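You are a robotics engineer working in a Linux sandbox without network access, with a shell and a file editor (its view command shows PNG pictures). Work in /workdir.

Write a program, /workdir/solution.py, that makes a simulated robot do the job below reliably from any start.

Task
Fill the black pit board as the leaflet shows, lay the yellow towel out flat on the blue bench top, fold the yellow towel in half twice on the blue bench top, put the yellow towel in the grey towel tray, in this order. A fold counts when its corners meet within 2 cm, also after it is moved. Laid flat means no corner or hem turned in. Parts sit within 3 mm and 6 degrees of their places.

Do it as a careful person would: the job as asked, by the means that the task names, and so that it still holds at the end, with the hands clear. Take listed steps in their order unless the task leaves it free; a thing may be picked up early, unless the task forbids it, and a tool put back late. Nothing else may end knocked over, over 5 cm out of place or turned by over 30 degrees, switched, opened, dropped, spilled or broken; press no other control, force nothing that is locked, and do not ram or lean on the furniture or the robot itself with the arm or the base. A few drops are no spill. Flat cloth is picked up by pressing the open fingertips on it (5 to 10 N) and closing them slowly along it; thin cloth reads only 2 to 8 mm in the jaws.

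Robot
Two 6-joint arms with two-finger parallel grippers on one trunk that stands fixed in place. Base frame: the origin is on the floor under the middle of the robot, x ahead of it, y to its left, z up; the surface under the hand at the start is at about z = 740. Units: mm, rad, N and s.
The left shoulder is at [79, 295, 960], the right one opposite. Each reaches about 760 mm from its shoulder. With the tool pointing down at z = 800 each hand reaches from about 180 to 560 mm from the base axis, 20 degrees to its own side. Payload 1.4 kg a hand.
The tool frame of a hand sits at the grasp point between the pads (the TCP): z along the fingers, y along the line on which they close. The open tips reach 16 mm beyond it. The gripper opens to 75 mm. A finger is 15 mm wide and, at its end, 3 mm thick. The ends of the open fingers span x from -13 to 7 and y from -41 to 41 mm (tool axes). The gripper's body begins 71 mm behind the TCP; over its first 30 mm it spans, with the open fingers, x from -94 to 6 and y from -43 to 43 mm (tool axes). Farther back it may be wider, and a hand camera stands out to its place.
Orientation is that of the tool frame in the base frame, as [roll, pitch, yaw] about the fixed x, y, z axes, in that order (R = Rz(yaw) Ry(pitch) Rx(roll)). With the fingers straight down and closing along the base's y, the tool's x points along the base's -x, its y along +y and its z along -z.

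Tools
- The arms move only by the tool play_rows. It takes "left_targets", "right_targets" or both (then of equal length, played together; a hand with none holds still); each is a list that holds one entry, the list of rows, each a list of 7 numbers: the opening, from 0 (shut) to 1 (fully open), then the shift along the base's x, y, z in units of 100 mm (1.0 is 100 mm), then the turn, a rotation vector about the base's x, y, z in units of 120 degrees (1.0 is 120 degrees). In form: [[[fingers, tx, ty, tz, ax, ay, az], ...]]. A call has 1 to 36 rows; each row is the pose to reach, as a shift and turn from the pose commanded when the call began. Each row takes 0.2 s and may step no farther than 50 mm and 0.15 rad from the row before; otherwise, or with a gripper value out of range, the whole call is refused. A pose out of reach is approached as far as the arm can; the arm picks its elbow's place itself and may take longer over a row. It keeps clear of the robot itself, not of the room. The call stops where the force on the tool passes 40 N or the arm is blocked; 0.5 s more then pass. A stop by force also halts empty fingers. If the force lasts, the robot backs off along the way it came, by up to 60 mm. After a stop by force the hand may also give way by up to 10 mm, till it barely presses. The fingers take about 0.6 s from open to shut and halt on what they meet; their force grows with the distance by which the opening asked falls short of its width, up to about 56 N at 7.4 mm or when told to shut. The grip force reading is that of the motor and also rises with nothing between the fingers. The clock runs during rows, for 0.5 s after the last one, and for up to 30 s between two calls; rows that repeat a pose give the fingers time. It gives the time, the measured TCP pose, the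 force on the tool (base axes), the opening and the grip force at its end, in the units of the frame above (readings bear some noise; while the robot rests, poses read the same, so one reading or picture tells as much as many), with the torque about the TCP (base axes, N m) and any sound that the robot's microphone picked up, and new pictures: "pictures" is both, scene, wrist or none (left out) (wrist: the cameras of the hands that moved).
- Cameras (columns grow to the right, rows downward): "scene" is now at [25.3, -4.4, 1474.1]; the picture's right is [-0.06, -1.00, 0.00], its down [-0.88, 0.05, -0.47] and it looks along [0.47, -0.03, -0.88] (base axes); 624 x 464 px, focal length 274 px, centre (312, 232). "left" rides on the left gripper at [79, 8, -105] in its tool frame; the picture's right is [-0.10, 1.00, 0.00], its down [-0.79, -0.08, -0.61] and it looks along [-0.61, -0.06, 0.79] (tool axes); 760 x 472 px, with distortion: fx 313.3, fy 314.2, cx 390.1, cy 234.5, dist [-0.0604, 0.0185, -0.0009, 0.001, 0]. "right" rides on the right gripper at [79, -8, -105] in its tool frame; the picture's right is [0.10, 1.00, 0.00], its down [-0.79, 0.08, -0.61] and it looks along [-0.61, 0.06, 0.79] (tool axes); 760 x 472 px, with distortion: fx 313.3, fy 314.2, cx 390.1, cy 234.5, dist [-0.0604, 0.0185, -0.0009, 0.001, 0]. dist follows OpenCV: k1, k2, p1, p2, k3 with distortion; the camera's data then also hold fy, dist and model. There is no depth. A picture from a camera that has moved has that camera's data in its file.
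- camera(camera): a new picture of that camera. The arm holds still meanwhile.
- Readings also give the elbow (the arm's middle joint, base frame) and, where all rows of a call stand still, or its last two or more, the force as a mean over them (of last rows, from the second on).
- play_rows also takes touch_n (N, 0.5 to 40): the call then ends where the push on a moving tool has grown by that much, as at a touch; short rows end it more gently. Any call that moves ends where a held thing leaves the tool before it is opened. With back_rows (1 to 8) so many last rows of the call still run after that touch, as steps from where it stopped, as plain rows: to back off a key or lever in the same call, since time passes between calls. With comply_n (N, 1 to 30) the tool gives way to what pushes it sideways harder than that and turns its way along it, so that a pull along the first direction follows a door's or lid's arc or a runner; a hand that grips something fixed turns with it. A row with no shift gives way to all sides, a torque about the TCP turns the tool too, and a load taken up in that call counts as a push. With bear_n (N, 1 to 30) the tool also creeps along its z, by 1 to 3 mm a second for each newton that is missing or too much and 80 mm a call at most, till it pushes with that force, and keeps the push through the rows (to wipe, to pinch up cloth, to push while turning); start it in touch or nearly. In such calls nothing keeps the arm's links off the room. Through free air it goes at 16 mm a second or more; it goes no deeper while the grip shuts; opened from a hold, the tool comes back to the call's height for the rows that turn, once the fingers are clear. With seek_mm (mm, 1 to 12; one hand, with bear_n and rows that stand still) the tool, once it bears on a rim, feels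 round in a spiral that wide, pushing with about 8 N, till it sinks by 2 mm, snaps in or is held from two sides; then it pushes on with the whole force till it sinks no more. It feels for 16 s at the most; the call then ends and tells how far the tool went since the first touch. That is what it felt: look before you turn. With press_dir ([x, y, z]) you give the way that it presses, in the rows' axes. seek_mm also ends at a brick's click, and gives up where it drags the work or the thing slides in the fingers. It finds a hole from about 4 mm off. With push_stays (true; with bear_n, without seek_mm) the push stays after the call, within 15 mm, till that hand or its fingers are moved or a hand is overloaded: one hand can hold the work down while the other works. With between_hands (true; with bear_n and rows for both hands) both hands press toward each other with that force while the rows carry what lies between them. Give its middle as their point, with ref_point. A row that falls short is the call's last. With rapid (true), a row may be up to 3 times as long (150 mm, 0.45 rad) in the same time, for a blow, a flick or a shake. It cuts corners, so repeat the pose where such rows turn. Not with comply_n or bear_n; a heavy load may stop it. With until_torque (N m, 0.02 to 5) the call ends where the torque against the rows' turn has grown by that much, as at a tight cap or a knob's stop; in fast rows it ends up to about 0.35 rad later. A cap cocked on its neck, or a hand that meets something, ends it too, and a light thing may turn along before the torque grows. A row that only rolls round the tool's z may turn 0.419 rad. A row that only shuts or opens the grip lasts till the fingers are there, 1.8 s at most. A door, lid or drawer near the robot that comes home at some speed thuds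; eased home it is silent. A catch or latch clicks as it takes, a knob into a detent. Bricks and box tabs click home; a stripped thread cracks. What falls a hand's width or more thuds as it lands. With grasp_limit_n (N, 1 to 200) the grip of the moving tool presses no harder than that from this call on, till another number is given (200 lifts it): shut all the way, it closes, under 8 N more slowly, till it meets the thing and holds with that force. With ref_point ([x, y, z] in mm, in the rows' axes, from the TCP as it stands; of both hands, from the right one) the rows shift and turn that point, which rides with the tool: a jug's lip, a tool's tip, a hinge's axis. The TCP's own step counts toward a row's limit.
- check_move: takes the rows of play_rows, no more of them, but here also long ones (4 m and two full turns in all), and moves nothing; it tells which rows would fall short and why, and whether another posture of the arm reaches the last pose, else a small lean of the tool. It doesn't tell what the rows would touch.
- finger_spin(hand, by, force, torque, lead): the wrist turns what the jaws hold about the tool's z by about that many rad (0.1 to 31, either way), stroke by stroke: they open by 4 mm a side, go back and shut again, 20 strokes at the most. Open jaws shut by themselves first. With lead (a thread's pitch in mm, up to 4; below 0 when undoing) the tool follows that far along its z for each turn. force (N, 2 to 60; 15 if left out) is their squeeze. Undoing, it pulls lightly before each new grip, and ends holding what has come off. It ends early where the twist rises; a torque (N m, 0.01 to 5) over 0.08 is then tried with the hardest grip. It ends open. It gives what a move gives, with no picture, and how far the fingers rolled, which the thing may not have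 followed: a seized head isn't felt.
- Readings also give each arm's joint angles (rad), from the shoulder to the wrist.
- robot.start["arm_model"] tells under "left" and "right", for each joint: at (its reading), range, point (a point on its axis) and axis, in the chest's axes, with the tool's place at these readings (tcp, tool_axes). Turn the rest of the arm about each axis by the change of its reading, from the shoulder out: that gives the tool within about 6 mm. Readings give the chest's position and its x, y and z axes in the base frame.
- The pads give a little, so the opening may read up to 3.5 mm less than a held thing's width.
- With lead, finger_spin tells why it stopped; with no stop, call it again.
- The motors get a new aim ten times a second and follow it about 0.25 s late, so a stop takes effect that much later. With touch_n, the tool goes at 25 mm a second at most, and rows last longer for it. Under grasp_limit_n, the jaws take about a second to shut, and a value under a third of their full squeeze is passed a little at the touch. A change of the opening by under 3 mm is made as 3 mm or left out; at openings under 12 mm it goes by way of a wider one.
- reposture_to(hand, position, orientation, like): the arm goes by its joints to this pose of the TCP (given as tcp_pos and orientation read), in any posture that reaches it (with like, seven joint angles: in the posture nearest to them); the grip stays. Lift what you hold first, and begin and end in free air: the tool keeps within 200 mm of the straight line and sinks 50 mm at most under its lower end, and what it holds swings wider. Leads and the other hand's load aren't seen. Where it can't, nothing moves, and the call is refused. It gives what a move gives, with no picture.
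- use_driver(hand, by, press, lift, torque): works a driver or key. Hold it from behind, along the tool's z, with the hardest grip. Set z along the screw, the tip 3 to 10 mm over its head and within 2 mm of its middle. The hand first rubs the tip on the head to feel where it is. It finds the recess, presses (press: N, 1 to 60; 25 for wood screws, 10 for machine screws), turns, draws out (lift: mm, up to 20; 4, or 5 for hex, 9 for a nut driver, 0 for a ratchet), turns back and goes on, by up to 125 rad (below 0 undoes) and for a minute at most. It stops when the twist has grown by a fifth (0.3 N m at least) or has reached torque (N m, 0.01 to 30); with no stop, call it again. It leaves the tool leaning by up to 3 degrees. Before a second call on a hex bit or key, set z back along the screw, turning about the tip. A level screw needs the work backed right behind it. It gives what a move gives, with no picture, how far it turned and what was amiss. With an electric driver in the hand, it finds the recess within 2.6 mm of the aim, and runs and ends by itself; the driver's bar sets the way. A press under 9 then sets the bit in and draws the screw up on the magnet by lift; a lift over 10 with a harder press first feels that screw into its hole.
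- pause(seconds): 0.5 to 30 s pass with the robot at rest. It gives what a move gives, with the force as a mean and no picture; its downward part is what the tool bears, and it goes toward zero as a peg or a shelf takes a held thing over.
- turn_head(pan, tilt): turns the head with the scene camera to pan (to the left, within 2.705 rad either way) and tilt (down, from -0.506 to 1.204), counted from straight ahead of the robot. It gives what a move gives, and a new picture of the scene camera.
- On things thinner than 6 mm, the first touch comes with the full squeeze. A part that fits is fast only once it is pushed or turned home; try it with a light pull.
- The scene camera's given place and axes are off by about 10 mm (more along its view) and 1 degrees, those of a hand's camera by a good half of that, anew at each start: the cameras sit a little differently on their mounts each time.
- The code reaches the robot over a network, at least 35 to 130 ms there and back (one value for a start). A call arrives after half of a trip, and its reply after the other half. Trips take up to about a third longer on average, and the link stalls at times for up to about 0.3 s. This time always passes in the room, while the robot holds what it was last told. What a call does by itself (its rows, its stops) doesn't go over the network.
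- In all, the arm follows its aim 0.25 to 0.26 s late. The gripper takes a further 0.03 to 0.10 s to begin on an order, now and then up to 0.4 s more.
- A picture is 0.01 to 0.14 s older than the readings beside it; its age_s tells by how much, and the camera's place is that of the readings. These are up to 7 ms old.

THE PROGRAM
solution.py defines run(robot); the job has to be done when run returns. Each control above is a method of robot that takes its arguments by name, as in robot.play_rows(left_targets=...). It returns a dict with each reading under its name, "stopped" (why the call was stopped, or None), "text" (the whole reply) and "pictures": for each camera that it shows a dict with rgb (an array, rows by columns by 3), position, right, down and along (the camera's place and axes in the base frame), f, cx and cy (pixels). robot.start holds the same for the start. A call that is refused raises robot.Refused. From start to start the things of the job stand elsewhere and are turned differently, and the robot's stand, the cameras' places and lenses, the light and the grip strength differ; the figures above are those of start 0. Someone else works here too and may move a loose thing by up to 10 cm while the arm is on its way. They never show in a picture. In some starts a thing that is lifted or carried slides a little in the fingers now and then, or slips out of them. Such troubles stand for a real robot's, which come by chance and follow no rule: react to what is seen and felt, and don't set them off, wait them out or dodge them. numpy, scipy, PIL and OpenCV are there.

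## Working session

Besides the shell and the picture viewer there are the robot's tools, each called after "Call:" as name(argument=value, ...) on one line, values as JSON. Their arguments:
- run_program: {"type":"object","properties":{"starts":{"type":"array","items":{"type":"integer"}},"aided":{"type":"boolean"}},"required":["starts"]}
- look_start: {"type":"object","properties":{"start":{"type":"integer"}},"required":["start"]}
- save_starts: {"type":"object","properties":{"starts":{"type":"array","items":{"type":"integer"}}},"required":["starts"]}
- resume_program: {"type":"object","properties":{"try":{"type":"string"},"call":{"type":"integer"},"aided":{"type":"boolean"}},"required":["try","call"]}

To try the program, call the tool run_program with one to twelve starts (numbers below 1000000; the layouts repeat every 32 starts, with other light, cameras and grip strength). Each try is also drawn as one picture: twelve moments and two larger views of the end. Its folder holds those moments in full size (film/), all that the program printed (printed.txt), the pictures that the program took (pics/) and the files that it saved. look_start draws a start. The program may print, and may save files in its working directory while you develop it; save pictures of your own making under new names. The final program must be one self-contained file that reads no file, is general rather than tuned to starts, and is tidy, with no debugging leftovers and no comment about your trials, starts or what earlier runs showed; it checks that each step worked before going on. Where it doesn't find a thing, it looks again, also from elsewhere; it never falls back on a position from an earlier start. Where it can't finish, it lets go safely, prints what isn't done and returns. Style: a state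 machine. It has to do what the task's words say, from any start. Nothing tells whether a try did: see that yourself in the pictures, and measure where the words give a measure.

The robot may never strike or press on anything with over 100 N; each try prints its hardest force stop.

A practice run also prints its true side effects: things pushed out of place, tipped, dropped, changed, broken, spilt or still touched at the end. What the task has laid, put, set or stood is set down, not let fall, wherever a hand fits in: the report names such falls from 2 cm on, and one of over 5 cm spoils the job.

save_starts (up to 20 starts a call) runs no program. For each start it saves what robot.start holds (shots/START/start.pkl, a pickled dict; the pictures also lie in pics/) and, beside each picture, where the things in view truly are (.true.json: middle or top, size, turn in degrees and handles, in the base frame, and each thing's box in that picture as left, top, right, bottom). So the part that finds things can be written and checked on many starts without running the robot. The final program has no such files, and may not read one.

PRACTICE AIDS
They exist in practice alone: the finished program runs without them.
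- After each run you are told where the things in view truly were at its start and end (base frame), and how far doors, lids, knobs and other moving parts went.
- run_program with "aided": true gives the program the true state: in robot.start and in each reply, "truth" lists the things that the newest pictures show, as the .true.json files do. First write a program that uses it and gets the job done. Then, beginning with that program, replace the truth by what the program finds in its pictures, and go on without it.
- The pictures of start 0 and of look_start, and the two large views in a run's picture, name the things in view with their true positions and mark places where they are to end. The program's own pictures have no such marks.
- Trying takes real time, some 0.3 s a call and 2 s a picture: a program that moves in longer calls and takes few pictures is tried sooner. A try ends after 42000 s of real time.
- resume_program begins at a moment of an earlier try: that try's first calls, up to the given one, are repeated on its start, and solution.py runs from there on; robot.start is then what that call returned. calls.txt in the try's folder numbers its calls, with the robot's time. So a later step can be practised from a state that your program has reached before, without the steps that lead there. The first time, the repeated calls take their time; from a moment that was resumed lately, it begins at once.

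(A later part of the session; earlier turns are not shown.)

```bash
cd /workdir; cat src/30_vision.py src/40_models.py
```

```text
# ---------------------------------------------------------------- pictures and outline fitting


def tone(rgb):
    """Brightness and two colour ratios on a log scale, so that contrasts outlast the light."""
    log = np.log(np.asarray(rgb, np.float32) + 10)
    return np.stack([0.6 * log.mean(-1), log[..., 0] - log[..., 1], log[..., 2] - log[..., 1]], -1)


class Solid:
    """A convex piece of a thing. With no colour it only hides what lies behind it; a shiny one has vague rims."""

    def __init__(self, points, colour=None, traced=True, shiny=False):
        points = np.array(points, float)
        hull = ConvexHull(points)
        self.points = points[hull.vertices]
        self.planes = np.unique(hull.equations.round(5), axis=0)
        self.low, self.high = self.points.min(0), self.points.max(0)
        self.centre = (self.low + self.high) / 2
        self.radius = norm(self.points - self.centre, axis=1).max()
        self.tone = np.full(3, np.nan) if colour is None else tone(colour)
        self.traced, self.shiny = traced and colour is not None, shiny

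    def depth(self, origin, rays):
        """How far each unit ray runs till it meets the piece."""
        depth = np.full(len(rays), np.inf)
        middle = self.centre - origin
        near = np.flatnonzero(middle @ middle - (rays @ middle) ** 2 < self.radius**2)
        if len(near):
            slope = rays[near] @ self.planes[:, :3].T
            reach = -(self.planes[:, :3] @ origin + self.planes[:, 3]) / np.where(slope == 0, 1e-12, slope)
            enter = np.where(slope < 0, reach, -np.inf).max(1)
            leave = np.where(slope >= 0, reach, np.inf).min(1)
            depth[near] = np.where((enter < leave) & (leave > 0), enter, np.inf)
        return depth


def rings(profile, sides, at=(0, 0), turn=0.0):
    a = turn + np.arange(sides) * 2 * math.pi / sides
    return np.vstack([np.c_[at[0] + r * np.cos(a), at[1] + r * np.sin(a), np.full(sides, z)] for r, z in profile])


def turned(profile, colour, at=(0, 0), sides=36, traced=True):
    """An upright round piece from (radius, height) pairs."""
    return Solid(rings(profile, sides, at), colour, traced)


def block(xs, ys, zs, colour=None, traced=True):
    return Solid(list(itertools.product(xs, ys, zs)), colour, traced)


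def moved(solid, T):
    result = copy.copy(solid)
    result.points, result.centre = apply(T, solid.points), apply(T, solid.centre)
    result.low, result.high = result.points.min(0), result.points.max(0)
    result.planes = solid.planes @ inv(T)
    return result


def first_hit(things, origin, rays):
    """Distance to, identity of and tone of what each ray meets among (solids, pose) pairs."""
    depth = np.full(len(rays), np.inf)
    which = np.zeros(len(rays), np.int64)
    tones = np.full((len(rays), 3), np.nan)
    for solids, T in things:
        start, along = (origin - T[:3, 3]) @ T[:3, :3], rays @ T[:3, :3]
        for solid in solids:
            d = solid.depth(start, along)
            nearer = d < depth
            depth[nearer], which[nearer], tones[nearer] = d[nearer], id(solid), solid.tone
    return depth, which, tones


class View:
    """A picture, the pose of its camera, and the known things that it shows."""

    def __init__(self, picture, T, things=()):
        self.rgb = picture["rgb"].astype(np.float32)
        self.tones = tone(cv2.GaussianBlur(self.rgb, (0, 0), 0.7))
        self.size = np.array(self.rgb.shape[1::-1])
        self.focal = np.array([picture["f"], picture.get("fy", picture["f"])])
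        self.centre = np.array([picture["cx"], picture["cy"]]) - 0.5
        self.dist = np.array(picture.get("dist", np.zeros(5)), float)
        self.T = T
        self.things = list(things)

    @property
    def eye(self):
        return self.T[:3, 3]

    def among(self, things):
        """The same view with more known things in it."""
        view = copy.copy(self)
        view.things = self.things + list(things)
        return view

    def pixels(self, local):
        """Pixels of points given in the camera's axes."""
        xy = local[..., :2] / np.maximum(local[..., 2:], 1e-3)
        x, y = xy[..., 0], xy[..., 1]
        r2 = np.minimum(x * x + y * y, 3.0)
        k1, k2, p1, p2, k3 = self.dist
        bend = 1 + r2 * (k1 + r2 * (k2 + r2 * k3))
        u = x * bend + 2 * p1 * x * y + p2 * (r2 + 2 * x * x)
        v = y * bend + 2 * p2 * x * y + p1 * (r2 + 2 * y * y)
        return np.stack([u, v], -1) * self.focal + self.centre

    def project(self, points):
        return self.pixels((np.asarray(points, float) - self.eye) @ self.T[:3, :3])

    def rays(self, uv):
        flat = ((np.asarray(uv, float) - self.centre) / self.focal).reshape(-1, 1, 2)
        xy = cv2.undistortPoints(flat, np.eye(3), self.dist).reshape(-1, 2)
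        return (unit(np.c_[xy, np.ones(len(xy))]) @ self.T[:3, :3].T).reshape(np.shape(uv)[:-1] + (3,))

    def on_plane(self, uv, z):
        rays = self.rays(uv)
        return self.eye + rays * (z - self.eye[2]) / np.minimum(rays[..., 2:], -1e-3)

    def shows(self, uv, rim=3):
        return ((uv > rim) & (uv < self.size - 1 - rim)).all(-1)

    def sample(self, image, uv):
        return cv2.remap(image, uv.astype(np.float32), None, cv2.INTER_LINEAR, borderMode=cv2.BORDER_REPLICATE)


class Outline:
    """Points on the visible rims of a thing, with their normals and the contrast expected there."""

    def __init__(self, view, solids, T, spacing=3.5, behind=None, clear=2.0):
        to_camera = inv(view.T) @ T
        points, outward, owner = [np.zeros((0, 3))], [np.zeros((0, 2))], [np.zeros(0, np.int64)]
        for solid in solids:
            local = apply(to_camera, solid.points)
            if not solid.traced or local[:, 2].min() < 8:
                continue
            flat = local[:, :2] / local[:, 2:] * view.focal[0]
            ring = cv2.convexHull(flat.astype(np.float32), returnPoints=False).ravel()
            ring = np.r_[ring, ring[0]]
            steps = np.diff(flat[ring], axis=0)
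            run = np.r_[0, np.cumsum(norm(steps, axis=1))]
            s = np.arange(spacing / 2, run[-1], max(spacing, run[-1] / 300))
            k = np.searchsorted(run, s, "right") - 1
            share = ((s - run[k]) / (run[k + 1] - run[k]))[:, None]
            points.append(solid.points[ring[k]] * (1 - share) + solid.points[ring[k + 1]] * share)
            outward.append(unit(steps[k])[:, ::-1] * [1, -1])
            owner.append(np.full(len(s), id(solid)))
        points, outward, owner = np.vstack(points), np.vstack(outward), np.concatenate(owner)
        local = apply(to_camera, points)
        shown = view.shows(view.pixels(local), 5)
        points, outward, owner, local = points[shown], outward[shown], owner[shown], local[shown]
        aside = np.c_[outward, np.zeros(len(local))] * local[:, 2:] / view.focal[0]
        rays = unit(np.vstack([local - aside, local + aside, local + clear * aside])) @ view.T[:3, :3].T
        depth, which, tones = first_hit(view.things + [(solids, T)], view.eye, rays)
        if behind is not None:
            tones[np.isinf(depth)] = tone(behind)
        inner, outer, beyond = tones.reshape(3, -1, 3)
        good = (which[: len(owner)] == owner) & (norm(inner - outer, axis=1) > 0.1) & ~np.isnan(beyond[:, 0])
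        good &= depth.reshape(3, -1)[1] > norm(local, axis=1) - 6
        self.points, self.owner, self.contrast = points[good], owner[good], (inner - outer)[good]
        self.uv = view.pixels(local[good])
        along = view.pixels((local + aside[:, [1, 0, 2]] * [1, -1, 0])[good]) - self.uv
        self.normal = unit(along)[:, ::-1] * [-1, 1]
        self.shiny = np.isin(self.owner, [id(solid) for solid in solids if solid.shiny])
        self.contrast[self.shiny & (abs(self.contrast[:, 0]) < 0.35), 0] = 0
        self.vagueness = np.where(self.shiny, np.maximum(1.5, 1.1 * view.focal[0] / local[good, 2]), 1.0)

    def search(self, view, reach):
        """For each point, how far along its normal the expected contrast lies, and how clear it is."""
        if not len(self.uv):
            return np.zeros(0), np.zeros(0)
        s = np.arange(-reach - 3, reach + 3.01, 0.5)
        line = self.uv[:, None] + s[:, None] * self.normal[:, None]
        size = norm(self.contrast, axis=1) + 1e-6
        profile = np.einsum("nsc,nc->ns", view.sample(view.tones, line), self.contrast / size[:, None])
        drop = (profile[:, :-6] - profile[:, 6:]) / (np.minimum(size, 0.7) / self.vagueness).clip(0.1)[:, None]
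        peak = (drop[:, 3:-3] >= drop[:, 2:-4]) & (drop[:, 3:-3] > drop[:, 4:-2])
        strength = np.tanh(2.5 * drop[:, 3:-3]) * peak
        best = (strength * np.exp(-0.5 * (s[6:-6] / reach) ** 2)).argmax(1)
        found, clarity = s[6:-6][best], strength[np.arange(len(best)), best]
        fine = np.arange(-3, 3.01, 0.5)
        for _ in range(2):
            rgb = view.sample(view.rgb, self.uv[:, None] + (found[:, None] + fine)[..., None] * self.normal[:, None])
            slope = np.einsum("nsc,nc->ns", -np.diff(rgb, axis=1), unit(rgb[:, 2] - rgb[:, -3]))
            weight = np.maximum(slope, 0) ** 2 * np.exp(-0.5 * ((fine[1:] - 0.25) / 2) ** 2) + 1e-9
            found = found + ~self.shiny * (weight @ (fine[1:] - 0.25)) / weight.sum(1)
        return found, np.where(clarity > 0.3, clarity, 0)


def slopes(view, blur):
    """Half-size maps of the tones' slopes along columns and rows, with their size evened out."""
    small = cv2.GaussianBlur(cv2.pyrDown(view.tones), (0, 0), 0.7)
    both = np.dstack([cv2.Sobel(small, -1, 1, 0), cv2.Sobel(small, -1, 0, 1)]) / 8
    both /= norm(both, axis=2, keepdims=True) + 0.04
    return cv2.GaussianBlur(both, (0, 0), blur)


def slide(view, solids, guesses, reach, behind=None, blur=1.0):
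    """Slide the outline of each guessed pose over the picture; (score, pose) pairs, the best first."""
    r = int(reach / 2) + 1
    padded = np.pad(slopes(view, blur), ((r, r), (r, r), (0, 0)))
    grid = np.mgrid[-r : r + 1, -r : r + 1]
    fade = 1 - 0.15 * (grid**2).sum(0) / r**2
    results = []
    for T in guesses:
        outline = Outline(view, solids, T, 3.0, behind)
        if len(outline.uv) < 12:
            continue
        score = np.zeros((2 * r + 1, 2 * r + 1), np.float32)
        wanted = -(outline.normal[:, :, None] * unit(outline.contrast)[:, None]).reshape(-1, 6).astype(np.float32)
        picks = np.unique(np.linspace(0, len(wanted) - 1, 220).astype(int))
        for (u, v), w in zip((outline.uv[picks] / 2).round().astype(int), wanted[picks]):
            score += padded[v : v + 2 * r + 1, u : u + 2 * r + 1] @ w
        v, u = np.unravel_index((score * fade).argmax(), score.shape)
        middle = apply(T, outline.points.mean(0))
        before, after = unit(middle - view.eye), view.rays(view.project(middle) + 2.0 * np.array([u - r, v - r]))
        swing = pose(view.eye) @ pose(R=rotm(np.cross(before, after))) @ pose(-view.eye)
        results.append((score[v, u] * fade[v, u] / (len(picks) + 10), swing @ T))
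    return sorted(results, key=lambda result: -result[0])


class Fit:
    """The pose of a thing that best explains its outlines in some views.

    The prior is a pose and the spread, in its own axes, of three shifts (mm) and turns (degrees).
    """

    def __init__(self, views, solids, T, spread, prior=None, reaches=(8, 5, 3, 2, 2), behind=None):
        prior = T if prior is None else prior
        stiffness = np.diag(1 / (np.array(spread) * [1, 1, 1, rad(1), rad(1), rad(1)]) ** 2)
        self.T, self.share, self.count, self.cov, self.edges = T, 0.0, 0, inv(stiffness), []
        for reach in reaches:
            self.edges = []
            for view in views:
                outline = Outline(view, solids, self.T, behind=behind)
                found, clarity = outline.search(view, reach)
                self.edges.append((view, outline, outline.uv + found[:, None] * outline.normal, clarity))
            clarity = np.concatenate([edge[3] for edge in self.edges])
            if (clarity > 0).sum() < 8:
                self.share = 0.0
                return
            for _ in range(3):
                miss = self.misses(self.T)
                steps = np.diag([0.01, 0.01, 0.01, 1e-4, 1e-4, 1e-4])
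                J = np.array([(self.misses(nudged(self.T, d)) - miss) / d.sum() for d in steps]).T
                weight = clarity / (1 + (miss / (0.3 * reach)) ** 2) ** 2
                information = (J.T * weight) @ J + stiffness
                pull = J.T @ (weight * miss) - stiffness @ offset(self.T, prior)
                self.T = nudged(self.T, -np.linalg.solve(information, pull))
            agree = (abs(self.misses(self.T)) < 1.2) & (clarity > 0)
            self.share, self.count, self.cov = agree.mean(), int(agree.sum()), inv(information)

    def misses(self, T):
        misses = [(v.project(apply(T, o.points)) - uv) * o.normal / o.vagueness[:, None] for v, o, uv, _ in self.edges]
        return np.vstack(misses).sum(1)


# ---------------------------------------------------------------- the things and their shapes

BENCH_BLUE, BLACK, IVORY = (100, 120, 146), (42, 42, 42), (195, 190, 178)
RED, BLUE, BRASS = (160, 35, 32), (38, 68, 135), (150, 120, 50)
ORANGE, GREEN, GREY, YELLOW = (200, 90, 20), (35, 105, 45), (165, 165, 165), (190, 155, 45)
STEEL, WHITE, PAPER, TRAY_GREY = (160, 155, 150), (225, 218, 210), (180, 176, 170), (118, 116, 112)
MIRRORED, CHROME, ANY_BACKDROP = (85, 95, 110), (132, 122, 112), (130, 130, 140)

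CAMERA_MOUNT = {
    "left": pose([79.2, 7.7, -104.3], rotm([-0.4964, -0.5474, 1.6017])),
    "right": pose([79.2, -7.7, -103.8], rotm([-0.5335, -0.4838, 1.4152])),
}


def finger_pieces(colour):
    knee = [[7.3, 6.7, -12.2], [7.3, 1.0, -12.2], [-21.0, 0.2, -2.4], [-17.0, 4.2, -2.4]]
    tip = [[6.5, 2.5, 15.8], [5.4, 0.1, 16.4], [-5.2, 0.0, 15.8], [-5.2, 1.5, 15.8]]
    root = [[8.3, 20.6, -48.0], [-43.0, 1.8, -27.2], [8.3, 22, -55], [8.3, 2, -55], [-56, 3, -55], [-56, 20, -55]]
    return {s: [Solid(np.array(knee + end) * [1, s, 1], colour) for end in (tip, root)] for s in (1, -1)}


FINGER_MASKS = finger_pieces(None)
FINGERS = finger_pieces(BLACK)
PALM = [block((-94, 10), (-75, 75), (-90, -46))]


def gripper(T, width, fingers=FINGER_MASKS):
    """The gripper at tool pose T as (solids, pose) pairs."""
    return [(PALM, T)] + [(fingers[s], T @ pose([0, s * width / 2, 0])) for s in (1, -1)]


PLATE, PEG_TOP, WIDE_PEG_TOP, TUBE_TOP = 14.0, 38.5, 30.5, 46.0


def board_solids():
    rims = ((0.75, 2), (0, 4), (0, 12), (1.5, PLATE))
    plate = [[i * (118 - b), j * (74 - b), z] for b, z in rims for i in (-1, 1) for j in (-1, 1)]
    solids = [Solid(plate, BLACK), turned([(17.8, PLATE), (17.8, 28), (15.3, WIDE_PEG_TOP)], IVORY, (0, -38))]
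    for x, colour in ((-84, RED), (84, BLUE)):
        for y in (-40, 40):
            solids.append(turned([(27, PLATE), (27, PLATE + 0.2)], colour, (x, y)))
            solids.append(turned([(12, PLATE), (12, 36), (9.5, PEG_TOP)], IVORY, (x, y)))
    tubes = ((-38, ORANGE), (0, GREEN), (38, GREY))
    return solids + [turned([(12, PLATE), (12, TUBE_TOP)], colour, (x, 42)) for x, colour in tubes]


def nut_solids(colour):
    """A flange and a hexagon whose flats face the nut's x."""
    corners = rings([(20.9, 5), (20.9, 17.3)], 6, turn=rad(30))
    return [turned([(23, 0), (23, 5)], colour), Solid(np.vstack([corners, rings([(17.5, 20)], 36)]), colour)]


def socket_solids():
    return [
        turned([(25, 0), (25, 27)], MIRRORED, traced=False),
        turned([(24.9, 27), (24.9, 27.3)], STEEL),
        turned([(16, 27.3), (16, 42)], STEEL),
        block((-6.3, 6.3), (-6.3, 6.3), (42, 42.2), (20, 20, 20)),
    ]


def marker_solids():
    barrel = turned([(6.4, 0), (7.4, 1.5), (7.4, 88.3)], ORANGE, sides=24)
    return [barrel, turned([(7.9, 88.3), (7.9, 124), (6.4, 126)], WHITE, sides=24)]


def valve_tool_solids():
    handle = turned([(5.2, 0), (6.7, 2), (6.7, 59), (4.7, 62)], GREEN, sides=24)
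    return [handle, turned([(1.8, 62), (1.8, 90)], STEEL, sides=12)]


def tester_solids():
    head = turned([(6.5, 107.7), (8.6, 114), (8.6, 121), (5, 126.5), (2, 128)], BLACK, sides=24)
    barrel = Solid(rings([(4.9, 0.5), (4.9, 107.7)], 24), CHROME, shiny=True)
    clip = Solid(block((-2, 2), (4, 8.5), (63, 101)).points, CHROME, shiny=True)
    nipple = moved(turned([(4, 7), (4, 15)], BRASS, sides=12), pose([0, 0, 117], rx(rad(90))))
    return [barrel, clip, nipple, head]


def tray_solids():
    def slab(bottom, top):
        return np.vstack([rings([(9, bottom), (9, top)], 16, (i * 104, j * 99)) for i in (-1, 1) for j in (-1, 1)])

    return [Solid(slab(0, 24.5), MIRRORED, traced=False), Solid(slab(24.5, 25), TRAY_GREY)]


def leaflet_solids():
    """A sheet that leans back over its foot; its x points away from the reader."""
    sheet = [[x + d, y, z] for x, z in ((-96.5, 0), (43.5, 265)) for y in (-210, 210) for d in (0, 3)]
    return [Solid(sheet, PAPER), block((-93, 96.5), (-210, 210), (0, 2), PAPER)]


BENCH_TOP = [block((-350, 350), (-650, 650), (-0.5, 0), BENCH_BLUE)]
WALLS = [block((350, 450), (-2000, 2000), (-700, 1500)), block((-1500, 450), (650, 750), (-700, 1500))]
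DECK = [block((-78, 161), (-426, 426), (867, 868), BLACK)]
PLATFORM = [block((-300, 172), (-440, 440), (798, 870)), block((-300, 120), (-200, 200), (0, 798))]
HEAD_POLE = [block((-90, 60), (-60, 60), (860, 1520))]


class Thing:
    """A rigid thing, and its pose once it has been seen.

    At rest it has the pose `lying` on the bench, turned any way; it looks the same after a turn by `period`.
    """

    def __init__(self, name, solids, period=360, lying=pose()):
        self.name, self.solids, self.period, self.lying = name, solids, rad(period), lying
        self.T = None
        points = apply(lying, np.vstack([solid.points for solid in solids]))
        self.radius, self.height = norm(points[:, :2], axis=1).max(), points[:, 2].max()

    def at(self, p, turn):
        return pose(at_height(p, BENCH), rz(turn)) @ self.lying

    def spot(self, T=None):
        """Where it rests and how it is turned."""
        foot = (self.T if T is None else T) @ inv(self.lying)
        return at_height(foot[:3, 3], BENCH), bearing(foot[:3, 0])

    def middle(self, T=None):
        return apply((self.T if T is None else T) @ inv(self.lying), [0, 0, self.height / 2])


class Ring(Thing):
    """A nut or the socket: it goes over a peg and is held from above, clear of its flange."""

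    def __init__(self, name, solids, period, width, flange, pegs, peg_top):
        super().__init__(name, solids, period)
        self.width, self.flange, self.depth, self.clear = width, flange, peg_top - PLATE, 50
        self.seats, self.seat = [np.array([x, y, PLATE]) for x, y in pegs], None
        centres = rings([(self.radius - 10, 10), (width / 2 - 8, self.height - 10)], 8)
        self.balls = np.c_[centres, np.full(16, 10)]


class Pen(Thing):
    """A tool that stands in a tube; its z runs from its lower to its upper end, past two places to hold it."""

    def __init__(self, name, solids, width, grips, tube):
        self.length = max(solid.high[2] for solid in solids)
        super().__init__(name, solids, 360, pose([-self.length / 2, 0, width / 2], ry(rad(90))))
        self.width, self.grips, self.depth = width, grips, TUBE_TOP - PLATE
        self.clear = self.length - grips[1] + 22
        self.seats, self.seat = [np.array([tube, 42, PLATE])], None
        self.balls = np.array([[0, 0, z, width / 2] for z in np.linspace(width / 2, self.length - 6, 12)])


def kit():
    """The loose parts in the order of the leaflet."""
    nuts = [
        Ring(f"{name} wheel nut", nut_solids(colour), 60, 36, 5, [(x, -40), (x, 40)], PEG_TOP)
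        for name, colour, x in (("red", RED, -84), ("blue", BLUE, 84))
        for _ in range(2)
    ]
    return nuts + [
        Ring("socket", socket_solids(), 90, 32, 27.3, [(0, -38)], WIDE_PEG_TOP),
        Pen("valve tool", valve_tool_solids(), 13, (14, 51), 0),
        Pen("paint marker", marker_solids(), 15, (28, 72), -38),
        Pen("pressure tester", tester_solids(), 12, (28, 68), 38),
    ]
```

```bash
cd /workdir; cat src/45_finding.py src/47_towel_sight.py
```

```text
# ---------------------------------------------------------------- finding things on the bench

TONE_WEIGHTS = np.array([0.7, 1.0, 1.0], np.float32)


def unhidden(view, things):
    """The mask of the pixels in which none of the things stands before the bench."""
    v, u = np.mgrid[1 : view.size[1] : 3, 1 : view.size[0] : 3]
    rays = view.rays(np.dstack([u, v])).reshape(-1, 3)
    free = (np.isinf(first_hit(things, view.eye, rays)[0]) & (rays[:, 2] < -0.2)).reshape(u.shape)
    free = cv2.erode(free.astype(np.float32), np.ones((3, 3)))
    return cv2.resize(free, tuple(view.size), interpolation=cv2.INTER_LINEAR)


def bench_tone(view, free):
    """The tone of the bench top in this picture."""
    grid = np.mgrid[300:820:8, -460:420:8, 0:1].reshape(3, -1).T + [0, 0, BENCH]
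    uv = view.project(grid)
    uv = uv[view.shows(uv) & ((grid - view.eye) @ view.T[:3, 2] > 30)].round().astype(int)
    tones = view.tones[uv[:, 1], uv[:, 0]][free[uv[:, 1], uv[:, 0]] > 0.5]
    blueness = tones[:, 2] - tones[:, 1]
    if len(tones) < 50:
        return tone(BENCH_BLUE)
    return np.median(tones[abs(blueness - np.percentile(blueness, 85)) < 0.06], axis=0)


class Plan:
    """What a picture shows of a level rectangle, seen from straight above: x runs down the rows, y along them."""

    def __init__(self, view, low, high, z, cell):
        self.low, self.z, self.cell = np.array(low[:2], float), z, cell
        x, y = np.mgrid[low[0] : high[0] : cell, low[1] : high[1] : cell]
        self.points = np.dstack([x, y, np.full(x.shape, z)])
        self.uv = view.project(self.points)
        self.seen = view.shows(self.uv, 1) & ((self.points - view.eye) @ view.T[:3, 2] > 30)
        self.view = view

    def of(self, image):
        return self.view.sample(image, self.uv)

    def point(self, row, column):
        return np.r_[self.low + self.cell * np.array([row, column]), self.z]


def stencil(thing, turn, cell):
    """How a thing differs from the bench when seen from above, and the cells that count."""
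    n = int(thing.radius / cell) + 4
    x, y = np.mgrid[-n : n + 1, -n : n + 1] * cell
    eye = np.array([0, 0, BENCH + 5000])
    rays = unit(np.dstack([x, y, np.full(x.shape, BENCH)]).reshape(-1, 3) - eye)
    tones = first_hit([(thing.solids, thing.at([0, 0], turn))], eye, rays)[2].reshape(x.shape + (3,))
    window = cv2.dilate((~np.isnan(tones[..., 0])).astype(np.float32), np.ones((5, 5)))
    difference = np.nan_to_num(tones - tone(BENCH_BLUE)).astype(np.float32) * TONE_WEIGHTS
    return cv2.GaussianBlur(difference, (0, 0), 0.8), window


def likely_spots(view, thing, free, low, high, count=4):
    """Resting poses at which the colours match a thing's; (score, pose) pairs, the best first."""
    cell = 6.0 if thing.radius > 100 else 3.0
    rim = thing.radius + 5 * cell
    plan = Plan(view, np.array(low[:2]) - rim, np.array(high[:2]) + rim, BENCH + thing.height / 2, cell)
    towel = cv2.dilate(cv2.erode(yellow(view).astype(np.float32), np.ones((5, 5))), np.ones((11, 11)))
    valid = (plan.of(free * (towel < 0.5)) > 0.5) * plan.seen.astype(np.float32)
    found = (plan.of(view.tones) - bench_tone(view, free)).astype(np.float32) * TONE_WEIGHTS * valid[..., None]
    power = (found**2).sum(2)
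    turns = [0.0] if thing.radius < 30 else np.arange(0, thing.period - 0.01, rad(10))
    scores = []
    for turn in turns:
        wanted, window = stencil(thing, turn, cell)
        own = (wanted**2).sum(2)
        common = cv2.matchTemplate(found, wanted, cv2.TM_CCORR)
        total = cv2.matchTemplate(np.dstack([power, valid]), np.dstack([window, own]), cv2.TM_CCORR)
        scores.append(2 * common / (total + 0.3 * own.sum()))
    best, which = np.max(scores, axis=0), np.argmax(scores, axis=0)
    half, spots = len(window) // 2, []
    for _ in range(count):
        row, column = np.unravel_index(best.argmax(), best.shape)
        if best[row, column] > 0.25:
            spots.append((best[row, column], thing.at(plan.point(row + half, column + half), turns[which[row, column]])))
        cv2.circle(best, (int(column), int(row)), int(min(thing.radius * 1.5, 50) / cell), 0, -1)
    return spots


def resting_fit(view, thing, T, either_way=True):
    """Fit a thing that rests on the bench near T; a pen may lie the other way round."""
    place, turn = thing.spot(T)
    spread, turns = [15, 15, 2, 0.7, 0.7, 15], np.radians([-4, 0, 4])
    if isinstance(thing, Pen):
        spread, turns = [1, 15, 15, 15, 1.0, 0.5], np.r_[turns, turns + math.pi] if either_way else turns
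    if isinstance(thing, Ring):
        turns = np.arange(0, thing.period - 0.01, rad(15))
    reach = min(60, (32 if isinstance(thing, Pen) else 14) * view.focal[0] / norm(place - view.eye))
    guesses = slide(view, thing.solids, [thing.at(place, turn + t) for t in turns], reach, BENCH_BLUE)
    fits = []
    for _, guess in guesses[:3] or [(0, T)]:
        middle = view.on_plane(view.project(thing.middle(guess)), BENCH + thing.height / 2)
        start = thing.at(middle, thing.spot(guess)[1])
        fits.append(Fit([view], thing.solids, start, spread, reaches=(6, 4, 3, 2), behind=BENCH_BLUE))
    return max(fits, key=lambda fit: fit.share)


class Scene:
    """What is known of the bench and the things on it."""

    def __init__(self):
        self.bench, self.leaflet = Thing("bench", BENCH_TOP), Thing("leaflet", leaflet_solids())
        self.board, self.tray = Thing("pit board", board_solids()), Thing("tray", tray_solids(), 180)
        self.heap, self.parts = None, kit()

    def seated(self):
        return [part for part in self.parts if part.seat is not None]

    def things(self, *but):
        """All that has been seen, as (solids, pose) pairs."""
        for part in self.seated():
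            part.T = self.board.T @ part.seat
        known = [self.board, self.tray, self.leaflet, self.heap, *self.parts]
        return [(DECK, pose())] + [(t.solids, t.T) for t in known if t and t.T is not None and t not in but]

    def obstacles(self, *but):
        walls = [] if self.bench.T is None else [(WALLS, self.bench.T)]
        return self.things(*but) + [(PLATFORM + HEAD_POLE, pose())] + walls

    def bounds(self):
        return self.bench.T[:2, 3] - BENCH_HALF, self.bench.T[:2, 3] + BENCH_HALF

    def open_bench(self, view, *but):
        """The mask of the pixels that should show bare bench."""
        free = unhidden(view, view.things + self.things(*but))
        v, u = np.mgrid[1 : view.size[1] : 3, 1 : view.size[0] : 3]
        on_top = (abs(view.on_plane(np.dstack([u, v]), BENCH) - self.bench.T[:3, 3])[..., :2] < BENCH_HALF).all(2)
        return free * cv2.resize(cv2.erode(on_top.astype(np.float32), np.ones((3, 3))), tuple(view.size))

    def find_bench(self, view):
        """Find the bench top; gives the view's pose, set right by that level rectangle and the robot's deck."""
        bare, view = copy.copy(view), view.among(self.things() + [(PLATFORM, pose())])
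        free = unhidden(view, view.things)
        blue = norm((view.tones - bench_tone(view, free))[..., 1:], axis=2) < 0.13
        mask = cv2.morphologyEx((blue & (free > 0.5)).astype(np.uint8), cv2.MORPH_OPEN, np.ones((5, 5)))
        rim = max(cv2.findContours(mask, cv2.RETR_EXTERNAL, cv2.CHAIN_APPROX_NONE)[0], key=len, default=[])
        if len(rim) < 400:
            raise Trouble("the bench top is not to be seen")
        hull, cut = cv2.convexHull(rim), cv2.erode(free, np.ones((21, 21))) < 0.5
        outer = [p for p in rim[:, 0].tolist() if cv2.pointPolygonTest(hull, p, True) < 1.5 and not cut[p[1], p[0]]]
        rays, seen = view.rays(outer), view.on_plane(rim[:, 0], BENCH)
        guess = pose([seen[:, 0].max() - BENCH_HALF[0], (seen[:, 1].max() + seen[:, 1].min()) / 2, BENCH])

        def misses(d):
            T = nudged(guess, d)
            eye, along = apply(inv(T), view.eye), rays @ T[:3, :3]
            outside = (abs(eye - along * eye[2] / along[:, 2:])[:, :2] - BENCH_HALF).max(1)
            return np.r_[outside / 3, d[2] / 10, d[3:] / rad(0.5)]

        rough = nudged(guess, least_squares(misses, np.zeros(6), loss="soft_l1", x_scale="jac").x)
        fit = Fit([view], BENCH_TOP, rough, [5, 5, 5, 0.3, 0.3, 0.3], reaches=(3, 2), behind=(120, 120, 120))
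        if fit.share < 0.4:
            raise Trouble("the bench's edges are unclear")
        levelled = pose(UP * BENCH) @ inv(fit.T) @ view.T
        bare.T = pose(at_height(view.eye, levelled[2, 3]), levelled[:3, :3])
        deck = Fit([bare], DECK, pose(), [12, 12, 0.1, 0.03, 0.03, 0.03], None, (10, 8, 5, 3, 2), (110, 110, 110))
        T = shifted(bare.T, -deck.T[:3, 3])
        self.bench.T = pose(at_height(T[:3, 3] - levelled[:3, 3], BENCH))
        return T

    def find(self, view, thing, near=None, within=130, least=0.6):
        """Look for a resting thing in a view, all over the bench or near a point; gives its outline's fit."""
        but = [thing, *self.seated()] if thing is self.board else [thing]
        low, high = self.bounds() if near is None else (near[:2] - within, near[:2] + within)
        spots = likely_spots(view, thing, self.open_bench(view, *but), low, high, 3)
        if near is not None:
            spots.sort(key=lambda spot: norm(thing.spot(spot[1])[0] - near) / 400 - spot[0])
        for _, T in spots:
            fit = resting_fit(view.among(self.things(*but)), thing, T)
            if fit.share > least and fit.count > 20:
                return fit
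        return None

    def find_leaflet(self, view):
        view, solids = view.among(self.things(self.leaflet)), self.leaflet.solids
        behind = self.board.spot()[0] + [250, 0, 0]
        guesses = [pose(behind + [0, y, 0], rz(rad(turn))) for y in (-160, 0, 160) for turn in (-8, 0, 8)]
        fit = resting_fit(view, self.leaflet, slide(view, solids, guesses, 50, BENCH_BLUE)[0][1])
        if fit.share < 0.4:
            raise Trouble("the leaflet is not to be seen")
        self.leaflet.T = fit.T

    def find_heap(self, view):
        """Note where the crumpled towel is in the way."""
        rim = towel_outline(view, self.open_bench(view, self.heap, self.tray), BENCH + 15)
        self.heap = None
        if rim is not None:
            middle = at_height(rim.mean(0), BENCH)
            foot = (rim - middle) * [1, 1, 0]
            self.heap = Thing("towel", [Solid(np.vstack([0.9 * foot, 0.5 * foot + [0, 0, 65]]))])
            self.heap.T = pose(middle)

    def glimpse(self, view, parts):
        """Note the likeliest place of each part; a closer look has to confirm it."""
        for part in parts:
            part.T = None
        free, taken = self.open_bench(view), []
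        spots = [(*spot, part) for part in parts for spot in likely_spots(view, part, free, *self.bounds())]
        for score, T, part in sorted(spots, key=lambda spot: -spot[0]):
            balls = placed(T, part.balls)
            if score > 0.35 and part.T is None and all(gap_between(balls, other) > -8 for other in taken):
                part.T = T
                taken.append(balls)
# ---------------------------------------------------------------- seeing the towel

SHEET = 296.0
PACE = 2.0


def yellow(view):
    """How much each pixel looks like the towel, from 0 to 1."""
    red, blue = view.tones[..., 1], view.tones[..., 2]
    return np.clip((-blue - 0.15) / 0.5, 0, 1) * (red > -0.15) * (red < 0.2 - 0.3 * blue)


def area(polygon):
    return cv2.contourArea(polygon[:, :2].astype(np.float32))


class Patch:
    """The rim of the towel as a picture shows it: evenly spaced points, with the cloth to their left."""

    def __init__(self, ring):
        ring = ring[:: 1 if cv2.contourArea(ring[:, :2].astype(np.float32), True) > 0 else -1]
        ring = gaussian_filter1d(ring, 1.5, axis=0, mode="wrap")
        run = np.r_[0, np.cumsum(norm(np.roll(ring, -1, 0) - ring, axis=1))]
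        s = np.arange(0, run[-1], PACE)
        self.rim = np.c_[np.interp(s, run[:-1], ring[:, 0]), np.interp(s, run[:-1], ring[:, 1]), np.full(len(s), BENCH)]
        self.area = area(self.rim)
        moments = cv2.moments(self.rim[:, :2].astype(np.float32))
        self.middle = np.array([moments["m10"] / moments["m00"], moments["m01"] / moments["m00"], BENCH])

    @staticmethod
    def seen(view, low, high, z=BENCH + 4, cell=1.5):
        """The largest yellow patch within a rectangle, or None."""
        plan = Plan(view, low, high, z, cell)
        mask = ((plan.of(yellow(view).astype(np.float32)) > 0.5) & plan.seen).astype(np.uint8)
        mask = cv2.morphologyEx(mask, cv2.MORPH_OPEN, np.ones((3, 3)))
        rings = cv2.findContours(mask, cv2.RETR_EXTERNAL, cv2.CHAIN_APPROX_NONE)[0]
        ring = max((plan.points[ring[:, 0, 1], ring[:, 0, 0]] for ring in rings), key=area, default=None)
        return Patch(ring) if ring is not None and area(ring) > 2500 else None

    def depth(self, point):
        """How far a point lies inside the rim."""
        return cv2.pointPolygonTest(self.rim[:, :2].astype(np.float32), (float(point[0]), float(point[1])), True)

    def turns(self, near, far):
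        """How far the rim turns to the left at each point, judged by the stretches from near to far on both sides."""
        near, far = int(near / PACE), int(far / PACE)
        before = np.roll(self.rim, near, 0) - np.roll(self.rim, far, 0)
        after = np.roll(self.rim, -far, 0) - np.roll(self.rim, -near, 0)
        return np.arctan2(np.cross(before, after)[:, 2], (before * after).sum(1))

    def tips(self):
        """The indices of the rim's pointed places."""
        turns = self.turns(0, 16)
        return np.flatnonzero((turns == maximum_filter1d(turns, 15, mode="wrap")) & (turns > rad(40)))

    def inward(self, k):
        """The direction from a pointed place into the cloth."""
        return unit(self.rim[(k + 15) % len(self.rim)] + self.rim[k - 15] - 2 * self.rim[k])

    def hems(self):
        """Stretches of the rim that may be a whole hem, as (doubt, first index, last index), the likeliest first."""
        sharp, bends, choices = self.turns(0, 12), self.turns(0, 22), []
        for a, b in itertools.permutations(self.tips(), 2):
            stretch = np.arange(a, a + (b - a) % len(self.rim)) % len(self.rim)
            length, chord = len(stretch) * PACE, norm(self.rim[b] - self.rim[a])
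            if 120 < chord < SHEET + 15 and length < 1.5 * SHEET:
                doubt = abs(length - SHEET + 12) / 30 + (length - chord) / 60 + (bends[stretch[12:-12]] ** 2).mean() * 6
                choices.append((doubt + sum(max(0, rad(75) - sharp[k]) for k in (a, b)) * 4, a, b))
        return sorted(choices)
```

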